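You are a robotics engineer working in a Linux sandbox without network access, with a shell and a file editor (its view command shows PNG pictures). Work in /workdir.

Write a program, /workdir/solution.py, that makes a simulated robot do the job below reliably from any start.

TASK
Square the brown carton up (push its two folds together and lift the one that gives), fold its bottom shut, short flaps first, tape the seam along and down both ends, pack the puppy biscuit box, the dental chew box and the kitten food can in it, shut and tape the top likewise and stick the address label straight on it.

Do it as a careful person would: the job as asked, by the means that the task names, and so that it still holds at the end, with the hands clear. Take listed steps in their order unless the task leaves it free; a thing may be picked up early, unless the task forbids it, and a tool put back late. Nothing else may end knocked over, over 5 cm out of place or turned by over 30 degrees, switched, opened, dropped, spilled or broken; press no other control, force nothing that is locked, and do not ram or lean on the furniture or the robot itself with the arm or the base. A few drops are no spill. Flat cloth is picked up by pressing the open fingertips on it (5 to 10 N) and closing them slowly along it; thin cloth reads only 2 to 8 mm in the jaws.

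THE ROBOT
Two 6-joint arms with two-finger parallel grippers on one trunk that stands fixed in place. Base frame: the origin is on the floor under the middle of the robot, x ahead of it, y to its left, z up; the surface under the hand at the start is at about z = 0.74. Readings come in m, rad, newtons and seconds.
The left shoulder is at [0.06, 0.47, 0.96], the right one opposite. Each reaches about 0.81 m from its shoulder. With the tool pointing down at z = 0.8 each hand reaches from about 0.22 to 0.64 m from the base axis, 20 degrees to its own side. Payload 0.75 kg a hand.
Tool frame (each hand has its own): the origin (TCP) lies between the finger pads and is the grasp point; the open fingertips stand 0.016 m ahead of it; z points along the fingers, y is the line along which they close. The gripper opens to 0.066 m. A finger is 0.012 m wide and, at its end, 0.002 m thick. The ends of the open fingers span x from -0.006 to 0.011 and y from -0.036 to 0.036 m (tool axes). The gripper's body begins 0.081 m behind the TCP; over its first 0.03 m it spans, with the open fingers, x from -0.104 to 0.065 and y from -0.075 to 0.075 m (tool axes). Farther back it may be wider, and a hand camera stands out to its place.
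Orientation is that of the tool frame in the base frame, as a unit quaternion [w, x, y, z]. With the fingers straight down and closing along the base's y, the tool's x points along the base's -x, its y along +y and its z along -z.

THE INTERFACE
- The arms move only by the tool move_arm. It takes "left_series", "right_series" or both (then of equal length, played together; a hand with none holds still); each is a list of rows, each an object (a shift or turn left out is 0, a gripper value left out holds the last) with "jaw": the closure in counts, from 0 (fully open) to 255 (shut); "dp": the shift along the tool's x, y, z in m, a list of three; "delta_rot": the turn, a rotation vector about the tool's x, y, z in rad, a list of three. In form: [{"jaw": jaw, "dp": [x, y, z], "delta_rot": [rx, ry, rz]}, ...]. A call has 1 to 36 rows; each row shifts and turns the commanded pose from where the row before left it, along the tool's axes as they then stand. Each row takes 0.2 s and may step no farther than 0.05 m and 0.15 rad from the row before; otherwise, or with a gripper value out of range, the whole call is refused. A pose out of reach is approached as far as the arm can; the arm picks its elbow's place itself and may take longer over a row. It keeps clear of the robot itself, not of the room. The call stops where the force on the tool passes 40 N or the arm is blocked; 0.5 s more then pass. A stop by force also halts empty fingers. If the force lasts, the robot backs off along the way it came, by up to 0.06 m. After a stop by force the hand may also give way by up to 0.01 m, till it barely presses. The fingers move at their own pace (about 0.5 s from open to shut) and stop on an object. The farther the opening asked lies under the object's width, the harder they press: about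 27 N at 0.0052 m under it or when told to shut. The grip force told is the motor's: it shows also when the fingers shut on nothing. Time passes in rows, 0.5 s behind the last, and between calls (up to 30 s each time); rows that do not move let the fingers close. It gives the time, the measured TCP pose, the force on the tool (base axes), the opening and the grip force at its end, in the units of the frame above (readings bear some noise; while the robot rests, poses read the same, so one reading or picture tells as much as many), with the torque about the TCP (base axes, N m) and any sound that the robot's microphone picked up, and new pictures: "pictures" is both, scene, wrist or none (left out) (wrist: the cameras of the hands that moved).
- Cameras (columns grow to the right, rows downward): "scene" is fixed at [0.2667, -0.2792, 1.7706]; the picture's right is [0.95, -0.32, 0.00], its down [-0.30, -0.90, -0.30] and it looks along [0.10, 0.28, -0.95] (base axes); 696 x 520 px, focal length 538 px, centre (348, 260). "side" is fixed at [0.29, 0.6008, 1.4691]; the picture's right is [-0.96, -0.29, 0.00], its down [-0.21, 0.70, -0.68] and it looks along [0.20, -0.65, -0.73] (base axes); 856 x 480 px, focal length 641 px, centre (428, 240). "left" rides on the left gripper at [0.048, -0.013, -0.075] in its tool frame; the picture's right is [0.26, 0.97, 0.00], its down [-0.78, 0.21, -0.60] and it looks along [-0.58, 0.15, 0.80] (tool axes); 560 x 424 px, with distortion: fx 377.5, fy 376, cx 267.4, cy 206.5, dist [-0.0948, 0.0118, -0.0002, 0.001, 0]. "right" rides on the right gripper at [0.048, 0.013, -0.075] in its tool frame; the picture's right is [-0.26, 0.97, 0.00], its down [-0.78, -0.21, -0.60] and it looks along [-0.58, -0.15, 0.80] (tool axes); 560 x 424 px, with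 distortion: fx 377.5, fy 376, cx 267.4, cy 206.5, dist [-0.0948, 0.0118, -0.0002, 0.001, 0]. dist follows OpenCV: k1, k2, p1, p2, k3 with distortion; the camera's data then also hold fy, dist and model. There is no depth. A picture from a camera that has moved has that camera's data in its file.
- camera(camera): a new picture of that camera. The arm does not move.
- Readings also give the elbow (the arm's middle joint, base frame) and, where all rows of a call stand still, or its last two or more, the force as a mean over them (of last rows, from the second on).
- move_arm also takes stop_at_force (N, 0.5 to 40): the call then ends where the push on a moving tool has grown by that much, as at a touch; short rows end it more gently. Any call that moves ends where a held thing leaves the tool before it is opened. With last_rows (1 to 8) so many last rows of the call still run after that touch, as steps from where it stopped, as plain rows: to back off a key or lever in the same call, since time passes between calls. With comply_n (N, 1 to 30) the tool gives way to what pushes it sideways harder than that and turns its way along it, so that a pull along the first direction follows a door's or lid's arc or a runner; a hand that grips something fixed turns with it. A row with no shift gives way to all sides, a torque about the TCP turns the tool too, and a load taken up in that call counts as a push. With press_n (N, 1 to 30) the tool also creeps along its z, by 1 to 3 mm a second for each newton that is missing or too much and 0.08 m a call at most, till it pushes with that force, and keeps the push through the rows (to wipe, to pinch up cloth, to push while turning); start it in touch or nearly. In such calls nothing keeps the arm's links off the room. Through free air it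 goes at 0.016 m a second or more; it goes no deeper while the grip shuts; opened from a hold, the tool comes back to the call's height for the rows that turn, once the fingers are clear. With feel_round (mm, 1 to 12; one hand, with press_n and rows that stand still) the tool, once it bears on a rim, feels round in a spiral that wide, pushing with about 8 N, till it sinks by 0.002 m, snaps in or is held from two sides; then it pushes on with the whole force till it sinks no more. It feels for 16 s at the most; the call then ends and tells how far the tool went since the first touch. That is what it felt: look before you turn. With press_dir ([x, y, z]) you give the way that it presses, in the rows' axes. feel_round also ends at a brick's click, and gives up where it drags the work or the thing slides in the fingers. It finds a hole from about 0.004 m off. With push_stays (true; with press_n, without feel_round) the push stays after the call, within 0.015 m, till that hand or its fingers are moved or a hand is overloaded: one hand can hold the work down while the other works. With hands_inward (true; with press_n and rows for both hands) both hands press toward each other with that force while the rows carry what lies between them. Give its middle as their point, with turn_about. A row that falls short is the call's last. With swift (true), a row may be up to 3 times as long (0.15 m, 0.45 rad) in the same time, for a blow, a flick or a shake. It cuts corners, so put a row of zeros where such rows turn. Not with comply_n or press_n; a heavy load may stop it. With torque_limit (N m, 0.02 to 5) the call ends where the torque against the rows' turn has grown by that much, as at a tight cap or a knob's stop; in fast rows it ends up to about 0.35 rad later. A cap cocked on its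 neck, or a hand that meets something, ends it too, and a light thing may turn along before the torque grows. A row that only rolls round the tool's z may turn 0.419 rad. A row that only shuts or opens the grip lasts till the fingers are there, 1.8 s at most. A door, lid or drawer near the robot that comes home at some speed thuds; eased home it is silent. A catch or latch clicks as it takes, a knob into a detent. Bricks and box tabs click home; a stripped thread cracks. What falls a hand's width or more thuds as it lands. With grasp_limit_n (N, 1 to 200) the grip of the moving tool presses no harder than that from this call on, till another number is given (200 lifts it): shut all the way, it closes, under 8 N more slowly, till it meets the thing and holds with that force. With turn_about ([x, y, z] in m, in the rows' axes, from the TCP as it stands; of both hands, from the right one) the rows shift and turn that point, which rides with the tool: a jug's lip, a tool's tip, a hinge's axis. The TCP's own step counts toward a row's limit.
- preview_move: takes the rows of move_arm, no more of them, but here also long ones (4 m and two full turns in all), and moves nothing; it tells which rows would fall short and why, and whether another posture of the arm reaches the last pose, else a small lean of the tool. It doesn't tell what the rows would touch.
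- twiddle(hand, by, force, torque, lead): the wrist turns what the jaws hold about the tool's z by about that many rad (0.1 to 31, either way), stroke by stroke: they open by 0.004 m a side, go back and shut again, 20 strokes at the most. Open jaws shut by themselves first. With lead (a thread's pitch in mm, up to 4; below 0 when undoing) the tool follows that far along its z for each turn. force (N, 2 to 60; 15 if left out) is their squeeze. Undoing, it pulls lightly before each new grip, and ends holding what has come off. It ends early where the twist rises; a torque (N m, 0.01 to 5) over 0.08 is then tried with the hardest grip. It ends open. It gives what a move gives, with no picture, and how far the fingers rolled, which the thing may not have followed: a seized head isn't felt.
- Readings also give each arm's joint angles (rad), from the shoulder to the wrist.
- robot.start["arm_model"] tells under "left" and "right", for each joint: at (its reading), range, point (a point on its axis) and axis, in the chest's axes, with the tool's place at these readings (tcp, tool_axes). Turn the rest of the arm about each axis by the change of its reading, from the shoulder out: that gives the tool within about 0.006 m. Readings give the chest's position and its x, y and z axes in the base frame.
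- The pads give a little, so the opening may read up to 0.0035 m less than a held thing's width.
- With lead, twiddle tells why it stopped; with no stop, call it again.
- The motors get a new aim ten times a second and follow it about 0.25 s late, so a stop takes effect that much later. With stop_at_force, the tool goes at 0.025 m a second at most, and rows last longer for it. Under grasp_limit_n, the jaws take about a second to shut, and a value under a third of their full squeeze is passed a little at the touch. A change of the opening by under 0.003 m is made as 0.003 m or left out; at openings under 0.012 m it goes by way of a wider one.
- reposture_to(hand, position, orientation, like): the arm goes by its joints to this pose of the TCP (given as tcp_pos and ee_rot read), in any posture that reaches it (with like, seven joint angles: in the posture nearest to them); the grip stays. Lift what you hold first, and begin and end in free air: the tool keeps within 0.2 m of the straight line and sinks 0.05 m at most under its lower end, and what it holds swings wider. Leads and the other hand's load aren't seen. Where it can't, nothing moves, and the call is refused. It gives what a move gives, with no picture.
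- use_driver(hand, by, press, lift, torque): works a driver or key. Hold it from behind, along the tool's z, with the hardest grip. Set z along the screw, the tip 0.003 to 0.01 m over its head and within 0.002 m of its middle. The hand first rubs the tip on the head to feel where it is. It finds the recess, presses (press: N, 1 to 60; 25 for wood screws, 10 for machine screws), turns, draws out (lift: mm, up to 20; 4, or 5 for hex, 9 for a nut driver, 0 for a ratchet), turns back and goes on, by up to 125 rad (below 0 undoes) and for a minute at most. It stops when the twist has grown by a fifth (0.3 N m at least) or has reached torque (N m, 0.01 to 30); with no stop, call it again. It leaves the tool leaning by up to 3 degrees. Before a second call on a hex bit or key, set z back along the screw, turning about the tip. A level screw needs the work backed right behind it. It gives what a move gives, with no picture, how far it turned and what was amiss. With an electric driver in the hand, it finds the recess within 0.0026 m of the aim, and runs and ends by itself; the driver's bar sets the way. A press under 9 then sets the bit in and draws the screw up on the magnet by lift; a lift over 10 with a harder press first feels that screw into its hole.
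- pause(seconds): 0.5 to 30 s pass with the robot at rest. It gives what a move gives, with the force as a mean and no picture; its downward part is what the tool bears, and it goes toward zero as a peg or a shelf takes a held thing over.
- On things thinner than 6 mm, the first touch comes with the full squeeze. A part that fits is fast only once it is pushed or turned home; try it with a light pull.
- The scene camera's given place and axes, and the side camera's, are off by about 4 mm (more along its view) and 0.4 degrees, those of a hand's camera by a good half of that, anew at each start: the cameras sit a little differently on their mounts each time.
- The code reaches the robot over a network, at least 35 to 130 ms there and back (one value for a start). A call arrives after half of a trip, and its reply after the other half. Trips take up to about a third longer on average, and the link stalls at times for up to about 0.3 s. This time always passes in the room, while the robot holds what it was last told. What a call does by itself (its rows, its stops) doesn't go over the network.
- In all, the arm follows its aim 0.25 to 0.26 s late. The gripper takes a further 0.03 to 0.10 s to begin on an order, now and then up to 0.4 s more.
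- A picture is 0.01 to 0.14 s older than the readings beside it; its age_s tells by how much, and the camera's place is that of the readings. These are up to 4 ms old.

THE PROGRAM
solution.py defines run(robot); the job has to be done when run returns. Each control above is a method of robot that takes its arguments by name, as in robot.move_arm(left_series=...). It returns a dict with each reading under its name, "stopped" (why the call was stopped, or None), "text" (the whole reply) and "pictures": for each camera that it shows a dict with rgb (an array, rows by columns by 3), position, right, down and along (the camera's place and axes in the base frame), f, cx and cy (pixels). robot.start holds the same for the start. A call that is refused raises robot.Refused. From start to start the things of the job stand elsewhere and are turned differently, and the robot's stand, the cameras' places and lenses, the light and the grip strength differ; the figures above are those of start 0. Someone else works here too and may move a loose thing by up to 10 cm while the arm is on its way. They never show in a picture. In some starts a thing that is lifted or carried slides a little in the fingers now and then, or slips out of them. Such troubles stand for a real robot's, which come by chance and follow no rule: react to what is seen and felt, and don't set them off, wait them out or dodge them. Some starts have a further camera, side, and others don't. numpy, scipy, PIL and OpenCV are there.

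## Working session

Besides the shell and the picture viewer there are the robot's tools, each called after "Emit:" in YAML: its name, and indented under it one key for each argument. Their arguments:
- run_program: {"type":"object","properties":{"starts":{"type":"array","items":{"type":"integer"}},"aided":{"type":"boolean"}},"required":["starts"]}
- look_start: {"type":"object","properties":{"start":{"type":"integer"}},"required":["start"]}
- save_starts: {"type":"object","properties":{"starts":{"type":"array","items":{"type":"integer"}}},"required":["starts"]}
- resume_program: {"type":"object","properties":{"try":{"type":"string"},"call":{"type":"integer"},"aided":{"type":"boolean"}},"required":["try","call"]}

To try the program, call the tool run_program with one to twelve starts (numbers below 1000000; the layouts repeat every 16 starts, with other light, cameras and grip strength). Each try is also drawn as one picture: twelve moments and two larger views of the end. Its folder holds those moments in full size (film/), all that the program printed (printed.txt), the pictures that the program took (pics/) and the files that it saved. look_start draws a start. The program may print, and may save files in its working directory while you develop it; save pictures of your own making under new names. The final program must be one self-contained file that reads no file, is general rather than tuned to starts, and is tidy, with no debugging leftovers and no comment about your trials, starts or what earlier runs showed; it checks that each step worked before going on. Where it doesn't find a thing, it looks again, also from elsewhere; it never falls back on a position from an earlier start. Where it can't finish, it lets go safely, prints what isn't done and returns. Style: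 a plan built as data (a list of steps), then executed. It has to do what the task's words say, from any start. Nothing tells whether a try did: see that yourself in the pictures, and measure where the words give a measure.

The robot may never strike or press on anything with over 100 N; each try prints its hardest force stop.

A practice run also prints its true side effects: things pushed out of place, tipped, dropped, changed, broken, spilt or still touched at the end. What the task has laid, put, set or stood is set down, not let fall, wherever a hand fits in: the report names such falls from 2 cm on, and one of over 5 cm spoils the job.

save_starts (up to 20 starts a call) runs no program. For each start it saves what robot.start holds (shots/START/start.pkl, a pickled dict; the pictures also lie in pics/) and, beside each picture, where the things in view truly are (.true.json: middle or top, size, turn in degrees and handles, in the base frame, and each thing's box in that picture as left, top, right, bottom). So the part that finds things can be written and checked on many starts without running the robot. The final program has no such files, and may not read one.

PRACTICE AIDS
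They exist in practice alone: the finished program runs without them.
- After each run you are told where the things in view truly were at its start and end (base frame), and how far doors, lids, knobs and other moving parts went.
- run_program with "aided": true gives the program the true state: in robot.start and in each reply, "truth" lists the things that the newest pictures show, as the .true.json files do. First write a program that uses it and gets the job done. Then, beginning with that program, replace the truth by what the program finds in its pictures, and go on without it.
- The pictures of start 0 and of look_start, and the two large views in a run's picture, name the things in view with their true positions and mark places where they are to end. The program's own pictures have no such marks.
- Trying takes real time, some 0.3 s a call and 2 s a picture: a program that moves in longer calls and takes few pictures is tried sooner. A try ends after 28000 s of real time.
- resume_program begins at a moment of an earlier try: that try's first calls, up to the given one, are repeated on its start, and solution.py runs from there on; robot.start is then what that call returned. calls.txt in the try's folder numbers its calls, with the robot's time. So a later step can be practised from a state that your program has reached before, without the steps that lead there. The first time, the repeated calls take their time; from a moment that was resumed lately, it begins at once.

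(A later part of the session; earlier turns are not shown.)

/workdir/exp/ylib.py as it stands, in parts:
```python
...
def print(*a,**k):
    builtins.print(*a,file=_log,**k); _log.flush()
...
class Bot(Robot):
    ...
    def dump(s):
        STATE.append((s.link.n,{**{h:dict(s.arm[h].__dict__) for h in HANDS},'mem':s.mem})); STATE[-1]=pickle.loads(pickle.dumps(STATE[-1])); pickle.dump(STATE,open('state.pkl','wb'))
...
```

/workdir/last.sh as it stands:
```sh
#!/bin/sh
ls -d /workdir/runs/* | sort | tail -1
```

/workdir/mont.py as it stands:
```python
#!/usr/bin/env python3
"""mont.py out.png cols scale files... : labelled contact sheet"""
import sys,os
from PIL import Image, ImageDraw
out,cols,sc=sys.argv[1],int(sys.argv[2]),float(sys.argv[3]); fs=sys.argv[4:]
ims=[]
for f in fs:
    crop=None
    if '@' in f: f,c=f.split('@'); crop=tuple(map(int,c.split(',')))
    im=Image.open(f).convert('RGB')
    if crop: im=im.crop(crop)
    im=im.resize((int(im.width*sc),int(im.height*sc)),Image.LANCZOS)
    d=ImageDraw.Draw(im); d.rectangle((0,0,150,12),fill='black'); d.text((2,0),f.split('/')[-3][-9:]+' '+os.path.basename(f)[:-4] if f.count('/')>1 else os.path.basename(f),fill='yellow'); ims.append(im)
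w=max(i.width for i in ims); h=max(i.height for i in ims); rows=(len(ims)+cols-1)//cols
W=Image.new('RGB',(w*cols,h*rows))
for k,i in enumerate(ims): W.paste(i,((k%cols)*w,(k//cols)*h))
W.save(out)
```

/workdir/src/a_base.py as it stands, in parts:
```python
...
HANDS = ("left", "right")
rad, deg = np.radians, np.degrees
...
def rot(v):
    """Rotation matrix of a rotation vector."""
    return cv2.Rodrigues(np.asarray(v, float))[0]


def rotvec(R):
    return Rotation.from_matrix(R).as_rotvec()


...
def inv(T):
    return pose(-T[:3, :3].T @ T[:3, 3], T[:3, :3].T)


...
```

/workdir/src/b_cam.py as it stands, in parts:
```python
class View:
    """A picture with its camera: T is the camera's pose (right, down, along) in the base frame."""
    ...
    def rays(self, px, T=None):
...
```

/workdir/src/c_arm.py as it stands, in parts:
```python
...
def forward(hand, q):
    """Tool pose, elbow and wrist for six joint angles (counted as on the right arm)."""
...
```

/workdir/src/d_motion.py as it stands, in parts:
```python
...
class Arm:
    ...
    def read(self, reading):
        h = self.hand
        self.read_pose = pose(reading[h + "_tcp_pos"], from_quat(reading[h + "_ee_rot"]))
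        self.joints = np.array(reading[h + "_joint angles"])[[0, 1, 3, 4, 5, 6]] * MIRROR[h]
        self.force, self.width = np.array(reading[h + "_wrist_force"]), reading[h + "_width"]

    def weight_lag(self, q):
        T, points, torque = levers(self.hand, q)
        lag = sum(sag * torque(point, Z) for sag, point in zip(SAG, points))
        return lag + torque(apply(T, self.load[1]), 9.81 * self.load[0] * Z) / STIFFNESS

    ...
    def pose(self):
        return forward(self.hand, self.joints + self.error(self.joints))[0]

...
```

```bash
cd /workdir; R=$(./last.sh); grep -v "^\[" $R/log.txt | cut -c1-120; ls $R; ./mont.py v/m.png 6 0.41 $(ls $R/pics/*_left.png | tail -12) $(ls $R/pics/*_right.png | tail -12)
```

```text
      l tip[0.249 0.4   1.005] e[-1.  0.  1.] r[ 0.1 -0.1 -0.1] F[ 2.1 -0.8  1.2] w0.066
      r tip[ 0.25  -0.45   1.005] e[-0.  0.  1.] r[ 0.1 -0.1  0.2] F[1.9 0.6 1.2] w0.066
      l tip[0.397 0.013 0.986] e[-0. -0. -1.] r[ 0.2  0.  -0. ] F[-1.1  3.1  0.6] w0.066
      l tip[0.435 0.293 0.948] e[ 1.  0. -0.] r[ 0.3 -0.1 -0.2] F[-2.9  0.8 -0.2] w0.066
      l tip[0.352 0.283 0.991] e[ 0. -1.  1.] r[-0.3 -0.1  0. ] F[ 2.8 -2.5  0.8] w0.066
      l tip[0.441 0.242 0.933] e[ 0.  2. -0.] r[0.4 0.1 0.1] F[-3.6  1.1 -0.1] w0.066
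      l tip[0.456 0.112 0.969] e[1. 0. 2.] r[-0.1 -0.3  0.1] F[ 3.4 -2.5 -0.8] w0.066
      l tip[0.409 0.033 0.951] e[-0.  1. -1.] r[ 0.  -0.2 -0. ] F[-1.8  3.4 -0.8] w0.066
      l tip[0.389 0.102 1.02 ] e[0. 0. 3.] r[ 0.  -0.3 -0.2] F[-0.1 -0.5 -0.9] w0.066
      l tip[0.421 0.001 0.961] e[-1.  0. -1.] r[ 0.3  0.2 -0.1] F[0.2 0.  0.9] w0.066
      l tip[0.49  0.305 0.993] e[0. 0. 2.] r[-0.1 -0.2  0. ] F[ 0.4 -0.1 -1. ] w0.066
      l tip[0.352 0.147 0.961] e[1. 1. 2.] r[-0.1  0.  -0.3] F[ 2.  -3.1  0. ] w0.066
      l tip[0.328 0.238 1.047] e[1. 1. 1.] r[ 0.2 -0.4 -0.2] F[ 1.   0.4 -1.8] w0.066
      l tip[0.397 0.277 0.949] e[1. 1. 1.] r[-0.1 -0.1 -0.2] F[ 3.2 -2.1 -0.4] w0.066
      l tip[0.415 0.034 0.94 ] e[ 2.  0. -2.] r[0.1 0.  0. ] F[ 0.9 -0.9  0.9] w0.066
      l tip[0.474 0.231 0.967] e[1. 1. 1.] r[-0.  -0.2 -0.1] F[ 3.9 -2.   0.5] w0.066
      l tip[0.326 0.286 1.037] e[1. 0. 0.] r[ 0.1 -0.4 -0.4] F[ 3.1 -1.6  0.9] w0.066
      l tip[0.394 0.233 0.983] e[ 1.  0. -1.] r[0.1 0.3 0.1] F[-0.2  0.3  0.7] w0.066
      r tip[ 0.439 -0.268  0.938] e[-0. -1. -1.] r[-0.1  0.  -0.2] F[-2.6 -1.8 -0.4] w0.066
      r tip[ 0.42  -0.227  0.942] e[-1. -0. -1.] r[-0.1  0.2  0.2] F[-2.4 -1.2 -0.2] w0.066
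      r tip[ 0.307 -0.333  1.027] e[ 0. -0.  1.] r[-0.3 -0.  -0. ] F[2.1 0.6 0. ] w0.066
      r tip[ 0.423 -0.187  1.017] e[ 1.  0. -0.] r[-0.1 -0.1  0.3] F[-2.9 -2.1 -0.2] w0.066
      r tip[ 0.468 -0.301  1.018] e[ 1.  0. -2.] r[ 0.1  0.2 -0.2] F[-2.8 -0.1 -1.5] w0.066
      r tip[ 0.393 -0.278  0.997] e[ 0. -1. -1.] r[-0.2  0.5 -0.1] F[-2.2 -1.9 -0.8] w0.066
      r tip[ 0.476 -0.224  0.975] e[ 1. -1. -0.] r[-0.1  0.5 -0.4] F[-4.4 -2.3 -2.1] w0.066
      r tip[ 0.402 -0.225  0.926] e[ 1. -0.  3.] r[0.2 0.1 0.1] F[ 3.   1.7 -0.7] w0.066
      r tip[ 0.38  -0.139  0.994] e[ 1. -1. -0.] r[-0.1  0.2 -0.4] F[-1.4 -2.8 -1.5] w0.066
      r tip[ 0.376 -0.24   0.998] e[ 0.  0. -0.] r[0.2 0.3 0.1] F[-2.9 -2.1 -0.7] w0.066
      r tip[ 0.486 -0.369  0.943] e[1. 0. 2.] r[ 0.1 -0.1 -0.1] F[3.2 1.4 0.1] w0.066
      r tip[ 0.465 -0.17   0.911] e[ 1. -1.  0.] r[-0.   0.1  0.1] F[-5.  -4.3  0.1] w0.066
      r tip[ 0.315 -0.273  0.923] e[ 1. -1.  2.] r[ 0.  -0.2 -0.3] F[ 2.1  1.9 -0.1] w0.066
      r tip[ 0.4   -0.404  0.949] e[ 0.  1. -1.] r[ 0.2  0.2 -0.3] F[-2.   0.4 -0.9] w0.066
      r tip[ 0.432 -0.263  0.987] e[-1. -0. -1.] r[-0.   0.   0.4] F[-3.1 -0.4 -0.2] w0.066
      r tip[ 0.395 -0.219  1.018] e[-0. -1.  1.] r[ 0.2 -0.   0. ] F[-1.2  0.5 -2.2] w0.066
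calls.txt
film
film.png
log.txt
pics
printed.txt
solution.py
state.pkl
views.pkl
```

View /workdir/v/m.png

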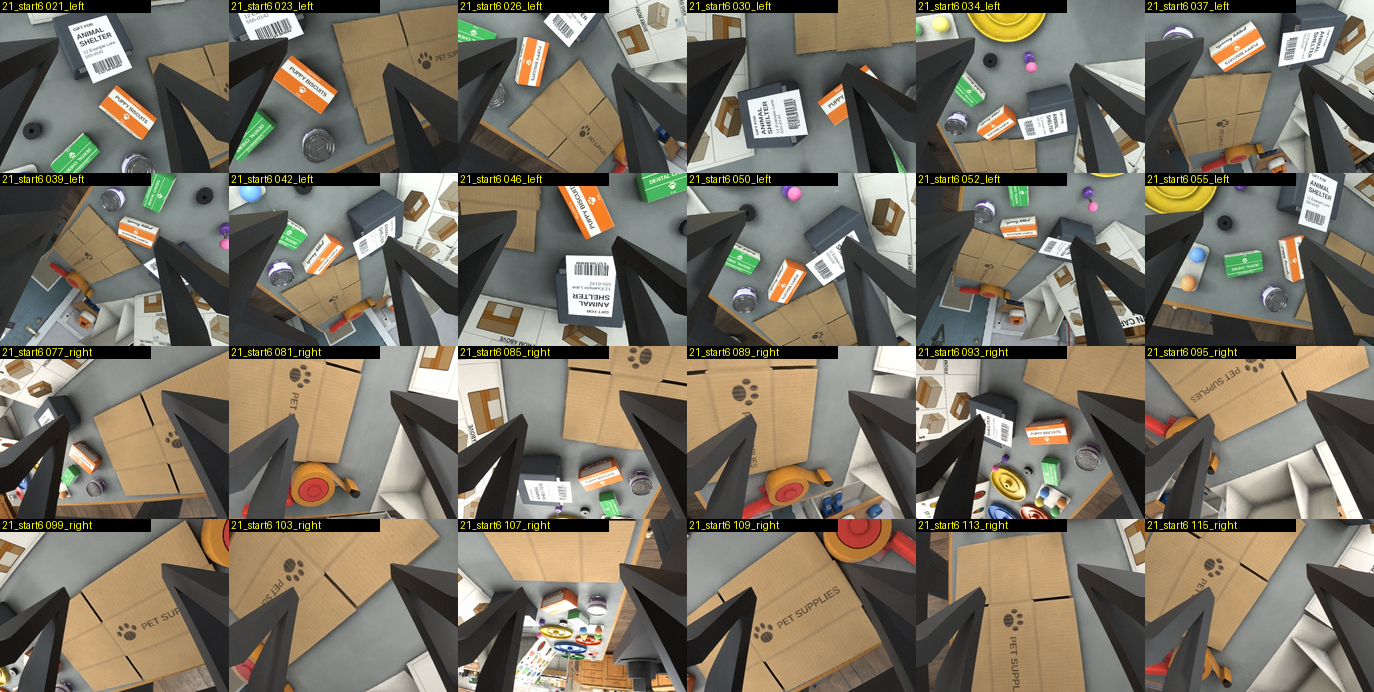

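```bash
cd /workdir; cat > exp/sfm.py <<'EOF'
import pickle,sys,time
for f in ('a_base','b_cam','c_arm','d_motion'): exec(open(f'src/{f}.py').read())
np.set_printoptions(suppress=True,precision=2,linewidth=200)
V=pickle.load(open(sys.argv[1]+'/views.pkl','rb'))
views=[View(v['pic']) for v in V]
sift=cv2.SIFT_create(1500,contrastThreshold=0.02)
fm={}
for h in HANDS:
    G=np.array([cv2.cvtColor(w.rgb,cv2.COLOR_RGB2GRAY) for v,w in zip(V,views) if v['cam']==h])
    fm[h]=cv2.erode((np.percentile(G,70,axis=0)>95).astype(np.uint8),np.ones((9,9)))
cv2.imwrite('v/m.png',np.hstack([fm[h]*255 for h in HANDS]))
K=[]
for v,w in zip(V,views):
    g=cv2.cvtColor(w.rgb,cv2.COLOR_RGB2GRAY); kp,d=sift.detectAndCompute(g,fm.get(v['cam']))
    d=np.sqrt(d/d.sum(1,keepdims=True)); px=np.array([k.pt for k in kp]); K.append((px,d.astype(np.float32),w.rays(px,np.eye(4))))
t=time.time(); M=[]
for i in range(len(V)):
    for j in range(i):
        S=K[i][1]@K[j][1].T; o=np.argsort(-S,1)[:,:2]; r=np.arange(len(S)); d=np.sqrt(np.maximum(2-2*S[r[:,None],o],0))
        ok=(d[:,0]<0.8*d[:,1])&(S.argmax(0)[o[:,0]]==r); a=r[ok]; b=o[ok,0]
        if len(a)<10: continue
        E,m=cv2.findEssentialMat(K[i][2][a,:2],K[j][2][b,:2],np.eye(3),cv2.RANSAC,0.999,1.0/400)
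        if m is None or m.sum()<12: continue
        m=m.ravel()>0; M+=[(i,x,j,y) for x,y in zip(a[m],b[m])]
print('matches',len(M),time.time()-t)
par={}
def find(a):
    while par.setdefault(a,a)!=a: a=par[a]
    return a
for i,x,j,y in M: par[find((i,x))]=find((j,y))
tr={}
for a in list(par): tr.setdefault(find(a),[]).append(a)
tr=[t for t in tr.values() if len({i for i,_ in t})==len(t)]
ob=np.array([(k,i,x) for k,t in enumerate(tr) for i,x in t]); ray=np.array([K[i][2][x] for _,i,x in ob]); ray/=np.linalg.norm(ray,axis=1,keepdims=True)
print('tracks',len(tr),'obs',len(ob),'per view',np.bincount(ob[:,1]))
pickle.dump((V,ob,ray),open(sys.argv[1]+'/tracks.pkl','wb'))
EOF
python3 exp/sfm.py runs/021_start0; python3 exp/sfm.py runs/021_start6
cat > exp/ba.py <<'EOF'
import pickle,sys,time
for f in ('a_base','b_cam','c_arm','d_motion'): exec(open(f'src/{f}.py').read())
np.set_printoptions(suppress=True,precision=2,linewidth=200)
V,ob,ray=pickle.load(open(sys.argv[1]+'/tracks.pkl','rb')); views=[View(v['pic']) for v in V]
class A(Arm):
    def __init__(s,h): s.hand=h; s.load=(0,np.zeros(3))
lag=[A(v['cam']).weight_lag(v['q']) if v['cam'] in HANDS else None for v in V]
mnt=[inv(forward(v['cam'],v['q'])[0])@w.T if v['cam'] in HANDS else None for v,w in zip(V,views)]
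def tw(p): return pose(p[:3],rot(p[3:]))
def cams(p,mode):
    out=[]
    for k,(v,w) in enumerate(zip(V,views)):
        c=v['cam']; i=['left','right','scene','side'].index(c); D=tw(p[6*i:6*i+6])
        if c in HANDS:
            a=p[24+18*i:42+18*i]; q=v['q']+a[:6]-a[6:12]*lag[k]-a[12:18]*np.tanh(lag[k]/0.0005)
            T=forward(c,q)[0]@mnt[k]@D
            if mode: T=T@tw(p[60+6*k:66+6*k])
        else: T=w.T@D
        out.append(T)
    return np.array(out)
def tri(T,w):
    d=np.einsum('nij,nj->ni',T[ob[:,1],:3,:3],ray); o=T[ob[:,1],:3,3]
    P=(np.eye(3)-d[:,:,None]*d[:,None,:])*w[:,None,None]; n=ob[:,0].max()+1
    H=np.zeros((n,3,3)); g=np.zeros((n,3)); np.add.at(H,ob[:,0],P); np.add.at(g,ob[:,0],np.einsum('nij,nj->ni',P,o))
    Xp=np.linalg.solve(H+1e-9*np.eye(3),g[...,None])[...,0]
    q=np.einsum('nji,nj->ni',T[ob[:,1],:3,:3],Xp[ob[:,0]]-o); dist=np.linalg.norm(q,axis=1)
    return Xp,np.cross(q/dist[:,None],ray)[:,:2]*400,dist
def solve(p,sig,mode,scales):
    w=np.ones(len(ob)); dist=np.ones(len(ob))
    for sc in scales:
        Xp,r,dist=tri(cams(p,mode),w/dist**2); w=1/(1+(r**2).sum(1)/sc**2)**2; ww=w/dist**2
        f=lambda p:np.r_[(tri(cams(p,mode),ww)[1]*np.sqrt(w)[:,None]).ravel()/sc*2,p/sig]
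        r0=f(p); J=np.array([(f(p+1e-5*e)-r0)/1e-5 for e in np.eye(len(p))]).T
        p=p-np.linalg.solve(J.T@J,J.T@r0)
    Xp,r,dist=tri(cams(p,mode),ww); e=np.linalg.norm(r,axis=1)
    print('median px',np.median(e).round(2),'inl',(e<1.5).mean().round(2),'sd',1000*np.sqrt(np.diag(np.linalg.inv(J.T@J)))[24:30])
    return p,Xp,e
sig=np.r_[[0.002]*3,[0.004]*3,[0.002]*3,[0.004]*3,[0.005]*3,[0.007]*3,[0.005]*3,[0.007]*3,([0.04]*6+[1]*6+[0.01]*6)*2]
p,Xp,e=solve(np.zeros(60),sig,0,[30,20,12,8,5,3,2,1.5,1.5,1,1])
print('mounts mm/mrad',1000*p[:24].reshape(4,6))
for i in (0,1): a=p[24+18*i:42+18*i]; print(HANDS[i],'zero',1000*a[:6],'flex',a[6:12],'play',1000*a[12:])
good=np.bincount(ob[:,0],e<1.5)>=4; z=Xp[good,2]; hh,ed=np.histogram(z,np.arange(0.73,0.83,0.002)); print(dict((round(a,3),int(b)) for a,b in zip(ed.tolist(),hh) if b>2))
p2,Xp,e=solve(np.r_[p,np.zeros(6*len(V))],np.r_[sig,([0.002]*3+[0.006]*3)*len(V)],1,[2,1,1])
T=cams(p2,1); T0=cams(p,0)
for k,v in enumerate(V):
    if v['cam'] in HANDS and k%2:
        Tt=T[k]@inv(mnt[k]@tw(p2[6*HANDS.index(v['cam']):][:6])); D=inv(forward(v['cam'],v['q'])[0])@Tt; print(v['cam'][0],(ob[:,1]==k).sum(),'resid',1000*p2[60+6*k:66+6*k],'true-read mm',1000*D[:3,3],'deg',deg(rotvec(D[:3,:3])))
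EOF
python3 exp/ba.py runs/021_start0; python3 exp/ba.py runs/021_start6
```

```text
matches 12416 17.211880922317505
tracks 1581 obs 5424 per view [184 189 101 257 147 218 227  88 172 166 141 178 212 288 117 262 270 177 151 130 108 159 189 120 150 116 152 110 117 109  87  74 127 131]
matches 11602 18.75553011894226
tracks 1783 obs 6176 per view [105  65 172 187 242 169 299 219 262 175 209 252 272 219 302 219 255 189 201 135 184 203 224 103 208  91 194 166 106  74  78 148 142 107]
median px 0.24 inl 0.9 sd [0.22 9.77 9.81 0.13 0.35 3.92]
mounts mm/mrad [[-0.84  0.03 -4.02  3.75  2.92  0.36]
 [ 3.76  0.02  2.44 -2.66 -0.83  1.31]
 [-3.87 -2.07  0.98  4.05  6.97 -3.71]
 [ 9.81 -0.2  -2.87  1.78 -5.23 -2.03]]
left zero [ 15.06  -7.78   1.67 -29.59  22.98 -31.86] flex [ 0.    0.03 -0.34  0.19 -0.76  0.  ] play [ 0.   -0.49  0.1  -0.1   0.81  0.  ]
right zero [  1.98 -14.51   9.8   11.89 -14.68  43.46] flex [ 0.    0.16 -0.1   0.04 -0.24  0.  ] play [ 0.   -0.91  0.61 -0.63  0.09  0.  ]
{0.744: 3, 0.748: 5, 0.75: 12, 0.752: 16, 0.754: 89, 0.756: 44, 0.758: 3, 0.76: 4, 0.77: 3, 0.772: 10, 0.774: 8, 0.778: 5, 0.78: 52, 0.782: 5, 0.784: 4, 0.816: 4, 0.818: 51, 0.82: 16}
median px 0.19 inl 0.9 sd [ 2.88 12.84 13.69  3.14  3.93  5.2 ]
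l 257 resid [-0.2   0.37  0.37  1.84 -0.02  0.04] true-read mm [ 3.35 -4.49 -5.87] deg [ 1.94 -0.86 -2.45]
l 218 resid [ 0.22 -0.79  0.53  1.43  2.18 -0.52] true-read mm [-1.94 -4.02 -7.22] deg [ 0.65 -1.86 -2.55]
l 88 resid [-0.24  1.16  0.06  4.12  0.31  2.93] true-read mm [ 1.42 -8.47 -3.73] deg [ 0.64 -0.61 -4.16]
l 166 resid [-0.33  0.22 -0.76  2.48  2.08  1.33] true-read mm [-1.77 -3.82 -7.3 ] deg [-0.48  0.78 -3.94]
l 178 resid [ 0.23  0.02 -0.1  -0.12 -1.19 -0.91] true-read mm [ 5.14 -1.06 -3.62] deg [ 1.61 -0.11 -3.81]
l 288 resid [-0.39 -0.05 -0.1  -0.81 -0.14 -0.31] true-read mm [ 1.35 -2.05 -3.96] deg [ 0.49 -0.84 -4.08]
l 262 resid [-0.47 -0.27  0.08  0.42 -0.35 -0.41] true-read mm [ 1.95 -5.   -4.48] deg [ 0.69 -1.53 -3.5 ]
l 177 resid [ 0.23 -0.91 -0.69 -3.37  1.01  0.93] true-read mm [ 1.22 -6.14 -2.62] deg [ 0.54 -1.34 -4.06]
r 130 resid [-0.09 -0.49  0.21 -1.57  0.72 -1.72] true-read mm [ 2.57  1.85 -1.41] deg [-1.1   0.04  2.5 ]
r 159 resid [-1.25  1.94  0.03  2.77  0.83 -0.54] true-read mm [ 0.57 -1.54 -3.82] deg [-0.16  1.12  2.95]
r 120 resid [ 0.47 -0.93 -0.2  -2.98  0.3  -0.56] true-read mm [ 2.94  1.68 -1.27] deg [-1.07  0.2   2.62]
r 116 resid [ 1.1   1.07  0.83  1.21 -0.24  0.66] true-read mm [ 1.17  0.26 -2.14] deg [-0.62  1.08  2.84]
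r 110 resid [ 0.12 -0.45  0.72 -2.21  0.34  1.42] true-read mm [ 1.98  2.09 -0.5 ] deg [-1.19 -0.23  2.41]
r 109 resid [-0.67 -0.    0.17 -0.44  1.11 -1.27] true-read mm [ 3.18  1.9  -1.67] deg [-1.06  0.15  2.06]
r 74 resid [ 0.13  0.32 -0.05  3.66 -0.09  0.35] true-read mm [-1.84 -1.9  -1.71] deg [1.13 0.26 2.85]
r 131 resid [-0.15  0.8   0.21  2.1   1.11 -0.83] true-read mm [ 2.17  1.41 -1.7 ] deg [-1.22  0.3   2.44]
median px 0.31 inl 0.89 sd [0.23 9.75 9.81 0.13 0.31 3.9 ]
mounts mm/mrad [[  1.28   0.01   0.13   0.26  -3.33   0.46]
 [ -2.18  -3.25  -3.97  -4.26  -3.47  -0.32]
 [ 10.24  -5.81   1.41   4.61 -11.27   1.18]
 [  6.81   3.59  -4.06  -1.36  -8.7   -4.23]]
left zero [-13.07  -2.19   2.66  76.76 -16.83  15.49] flex [0.   0.01 0.24 0.21 0.19 0.  ] play [ 0.   -0.14  0.17 -0.53 -0.38  0.  ]
right zero [ 21.39   6.64  -9.53 -34.87 -30.79  26.49] flex [ 0.   -0.14 -0.29 -0.09 -0.27  0.  ] play [ 0.    0.42 -0.6  -0.2   0.38  0.  ]
{0.74: 3, 0.744: 5, 0.746: 5, 0.748: 5, 0.75: 10, 0.752: 22, 0.754: 108, 0.756: 11, 0.758: 8, 0.76: 7, 0.762: 5, 0.764: 3, 0.766: 5, 0.77: 8, 0.772: 30, 0.776: 6, 0.778: 55, 0.78: 6, 0.796: 4, 0.812: 5, 0.814: 11, 0.816: 86, 0.818: 15, 0.822: 4, 0.824: 4}
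median px 0.22 inl 0.89 sd [ 2.75 12.92 13.7   3.12  3.97  5.21]
l 187 resid [ 0.38  0.75 -0.71  0.61 -0.92 -0.34] true-read mm [2.87 9.3  2.37] deg [-3.67  3.06  1.75]
l 169 resid [ 0.05  0.58  0.03  0.55  1.1  -0.92] true-read mm [9.7  3.86 5.87] deg [-0.74  4.75  2.23]
l 219 resid [ 0.09  0.07 -0.02  0.76 -0.2   1.06] true-read mm [2.49 6.97 0.88] deg [0.17 2.02 5.81]
l 175 resid [ 0.91 -0.63  0.23 -0.87 -2.    0.23] true-read mm [0.79 3.23 5.15] deg [ 0.51 -1.77  5.75]
l 252 resid [ 0.47 -0.51 -0.21  0.3  -1.12 -0.94] true-read mm [-0.53  7.11  1.36] deg [-3.12  1.51  4.53]
l 219 resid [-0.75  0.14  0.28  0.62  2.25 -0.35] true-read mm [2.16 0.83 3.03] deg [-0.19  2.21  5.54]
l 219 resid [ 0.17  0.41  0.26  0.96  1.17 -0.44] true-read mm [5.24 4.36 1.81] deg [-0.41  4.03  3.77]
l 189 resid [-0.48 -0.54  0.47 -0.31  0.17 -0.24] true-read mm [5.69 3.93 1.45] deg [0.16 2.88 5.13]
r 135 resid [-0.16 -1.25 -0.57 -2.58 -0.21  0.73] true-read mm [0.61 5.49 0.31] deg [-0.84 -2.47 -0.08]
r 203 resid [-1.01 -0.04  0.32  0.59  3.06 -1.27] true-read mm [ 2.21 -4.91  0.08] deg [-0.44  1.17 -1.01]
r 103 resid [-0.09  0.13  0.    0.75 -1.61  0.86] true-read mm [ 0.06  4.54 -0.31] deg [-1.35 -1.77 -0.19]
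r 91 resid [ 0.36 -1.69 -0.18 -2.   -3.16 -4.15] true-read mm [ 7.91  6.31 -2.12] deg [-2.2   0.18 -0.45]
r 166 resid [-0.22 -0.83 -0.64 -0.24  0.49 -1.14] true-read mm [-2.14  5.46 -1.13] deg [-0.38 -2.91  0.63]
r 74 resid [ 0.03  0.37  0.31  3.18 -0.49 -3.73] true-read mm [-0.48  6.99  2.89] deg [-0.52 -2.5   1.35]
r 148 resid [ 0.46  0.19  0.46 -0.27  0.78 -0.48] true-read mm [ 4.08 -8.32 -3.49] deg [ 1.7   2.24 -0.27]
r 107 resid [ 0.42  0.21 -0.63  2.56 -0.76  0.54] true-read mm [-0.61  5.06  0.01] deg [-0.84 -2.18  0.2 ]
```

```bash
cd /workdir; sed 's/(\[0.04\]\*6+\[1\]\*6+\[0.01\]\*6)/([0.04]*6+[0.001]*6+[0.00001]*6)/; /^p2,/,$d' exp/ba.py > exp/ba0.py; python3 exp/ba0.py runs/021_start0
```

```text
median px 0.27 inl 0.9 sd [0.17 0.43 0.32 0.1  0.2  3.91]
mounts mm/mrad [[-1.1   0.06 -3.96  4.52  4.09 -1.12]
 [ 4.02 -0.16  2.78 -2.23 -2.13  2.25]
 [-4.19 -2.04  1.92  3.87  7.7  -3.5 ]
 [ 8.94 -0.99 -2.22  0.25 -4.91 -2.68]]
left zero [ 15.17  -4.95  -2.27 -29.08  21.53 -30.16] flex [ 0. -0. -0.  0. -0.  0.] play [ 0.   -0.   -0.    0.01 -0.    0.  ]
right zero [  1.39  -9.27   7.67  12.01 -14.95  42.18] flex [ 0.  0. -0. -0.  0.  0.] play [ 0.   -0.    0.   -0.01  0.    0.  ]
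{0.742: 3, 0.746: 3, 0.748: 11, 0.75: 19, 0.752: 23, 0.754: 110, 0.756: 4, 0.77: 5, 0.772: 10, 0.774: 5, 0.778: 46, 0.78: 15, 0.782: 3, 0.816: 28, 0.818: 41}
```

```bash
cd /workdir; ls; ls src exp; cat src/a_base.py src/b_cam.py src/c_arm.py
```

```text
__pycache__
exp
last.sh
mk.sh
mont.py
pics
runs
shots
solution.py
src
start0
v
exp:
ba.py
ba0.py
camerr.py
e1.py
e10.py
e11.py
e12.py
e13.py
e14.py
e15.py
e16.py
e17.py
e18.py
e2.py
e3.py
e4.py
e5.py
e6.py
e7.py
e8.py
e9.py
fitf.py
fitg.py
fith.py
fitk.py
plot.py
sfm.py
xlib.py
ylib.py

src:
a_base.py
b_cam.py
c_arm.py
d_motion.py
import math
import numpy as np
import cv2
from scipy.spatial.transform import Rotation
from scipy.optimize import least_squares

X, Y, Z = np.eye(3)
HANDS = ("left", "right")
rad, deg = np.radians, np.degrees


def vec(*a):
    return np.array(a, float)


def unit(v):
    v = np.asarray(v, float)
    return v / np.linalg.norm(v)


def rot(v):
    """Rotation matrix of a rotation vector."""
    return cv2.Rodrigues(np.asarray(v, float))[0]


def rotvec(R):
    return Rotation.from_matrix(R).as_rotvec()


def from_quat(q):
    return Rotation.from_quat([q[1], q[2], q[3], q[0]]).as_matrix()


def to_quat(R):
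    x, y, z, w = Rotation.from_matrix(R).as_quat()
    return [float(w), float(x), float(y), float(z)]


def pose(p=(0, 0, 0), R=None):
    T = np.eye(4)
    T[:3, 3] = p
    if R is not None:
        T[:3, :3] = R
    return T


def inv(T):
    return pose(-T[:3, :3].T @ T[:3, 3], T[:3, :3].T)


def apply(T, pts):
    return np.asarray(pts, float) @ T[:3, :3].T + T[:3, 3]


def aim(z, y=None, x=None):
    """Tool axes with the fingers along z and the tool's y (or x) as near as may be to the one given."""
    z = unit(z)
    if y is not None:
        x = unit(np.cross(y, z))
    else:
        x = unit(np.asarray(x, float) - z * np.dot(x, z))
    return np.column_stack([x, np.cross(z, x), z])


def between(A, B, s):
    return pose(A[:3, 3] + s * (B[:3, 3] - A[:3, 3]), A[:3, :3] @ rot(s * rotvec(A[:3, :3].T @ B[:3, :3])))


def gap(A, B):
    return np.linalg.norm(B[:3, 3] - A[:3, 3]), np.linalg.norm(rotvec(A[:3, :3].T @ B[:3, :3]))


def wrap(a, period=2 * math.pi):
    return (a + period / 2) % period - period / 2


class View:
    """A picture with its camera: T is the camera's pose (right, down, along) in the base frame."""

    def __init__(self, data):
        self.rgb = np.asarray(data["rgb"], np.uint8) if "rgb" in data else None
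        u, _, vt = np.linalg.svd(np.column_stack([data["right"], data["down"], data["along"]]))
        self.T = pose(data["position"], u @ vt)
        self.f = vec(data["f"], data.get("fy", data["f"]))
        self.c = vec(data["cx"], data["cy"])
        self.dist = np.asarray(data.get("dist", np.zeros(5)), float)

    def project(self, pts, T=None):
        T = self.T if T is None else T
        q = (np.asarray(pts, float) - T[:3, 3]) @ T[:3, :3]
        n = q[..., :2] / np.maximum(q[..., 2:], 1e-3)
        r2 = np.minimum((n * n).sum(-1, keepdims=True), 2.0)
        return n * (1 + self.dist[0] * r2 + self.dist[1] * r2 * r2) * self.f + self.c

    def rays(self, px, T=None):
        T = self.T if T is None else T
        d = (np.asarray(px, float) - self.c) / self.f
        n = d
        for _ in range(6):
            r2 = (n * n).sum(-1, keepdims=True)
            n = d / (1 + self.dist[0] * r2 + self.dist[1] * r2 * r2)
        return np.concatenate([n, np.ones(n.shape[:-1] + (1,))], -1) @ T[:3, :3].T

    def on_level(self, px, z, T=None):
        T = self.T if T is None else T
        d = self.rays(px, T)
        return T[:3, 3] + d * ((z - T[2, 3]) / d[..., 2:])


SHOULDER = {"left": vec(0.06, 0.47, 0.96), "right": vec(0.06, -0.47, 0.96)}
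MIRROR = {"left": vec(-1, 1, 1, -1, 1, -1), "right": np.ones(6)}
UPPER, UPPER_BEND, FORE, HAND = 0.3059, 0.1974, 0.3, 0.1998
LIMITS = np.array([[-3.05, 3.05], [-1.81, 1.22], [0.035, 3.1], [-3.05, 3.05], [-1.83, 2.19], [-3.05, 3.05]])


def rz(a):
    c, s = math.cos(a), math.sin(a)
    return np.array([[c, -s, 0], [s, c, 0], [0, 0, 1.0]])


def ry(a):
    c, s = math.cos(a), math.sin(a)
    return np.array([[c, 0, s], [0, 1.0, 0], [-s, 0, c]])


def rx(a):
    c, s = math.cos(a), math.sin(a)
    return np.array([[1.0, 0, 0], [0, c, -s], [0, s, c]])


def forward(hand, q):
    """Tool pose, elbow and wrist for six joint angles (counted as on the right arm)."""
    elbow = SHOULDER[hand] + UPPER * (rz(q[0]) @ ry(q[1] + UPPER_BEND))[:, 2]
    R = rz(q[0]) @ ry(q[1] + q[2])
    wrist = elbow + FORE * R[:, 2]
    R = R @ rz(q[3]) @ ry(q[4]) @ rz(q[5])
    return pose(wrist + HAND * R[:, 2], R), elbow, wrist


def postures(hand, T):
    """The elbow-up joint angles that give a tool pose: none, or one for each way of bending the wrist."""
    w = T[:3, 3] - HAND * T[:3, 2] - SHOULDER[hand]
    d = np.linalg.norm(w)
    if not 0.1 < d < UPPER + FORE - 0.001:
        return []
    q0 = math.atan2(w[1], w[0])
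    lean = math.atan2(math.hypot(w[0], w[1]), w[2]) - math.acos((UPPER ** 2 + d * d - FORE ** 2) / (2 * UPPER * d))
    q1 = lean - UPPER_BEND
    q2 = math.acos((d * d - UPPER ** 2 - FORE ** 2) / (2 * UPPER * FORE)) + UPPER_BEND
    M = (rz(q0) @ ry(q1 + q2)).T @ T[:3, :3]
    a, b, c = math.atan2(M[1, 2], M[0, 2]), math.acos(np.clip(M[2, 2], -1, 1)), math.atan2(M[2, 1], -M[2, 0])
    return [vec(q0, q1, q2, a, b, c), vec(q0, q1, q2, wrap(a + math.pi), -b, wrap(c + math.pi))]


def slack(q):
    """How far the joints are from their nearest limit."""
    return float(min((q - LIMITS[:, 0]).min(), (LIMITS[:, 1] - q).min()))
```

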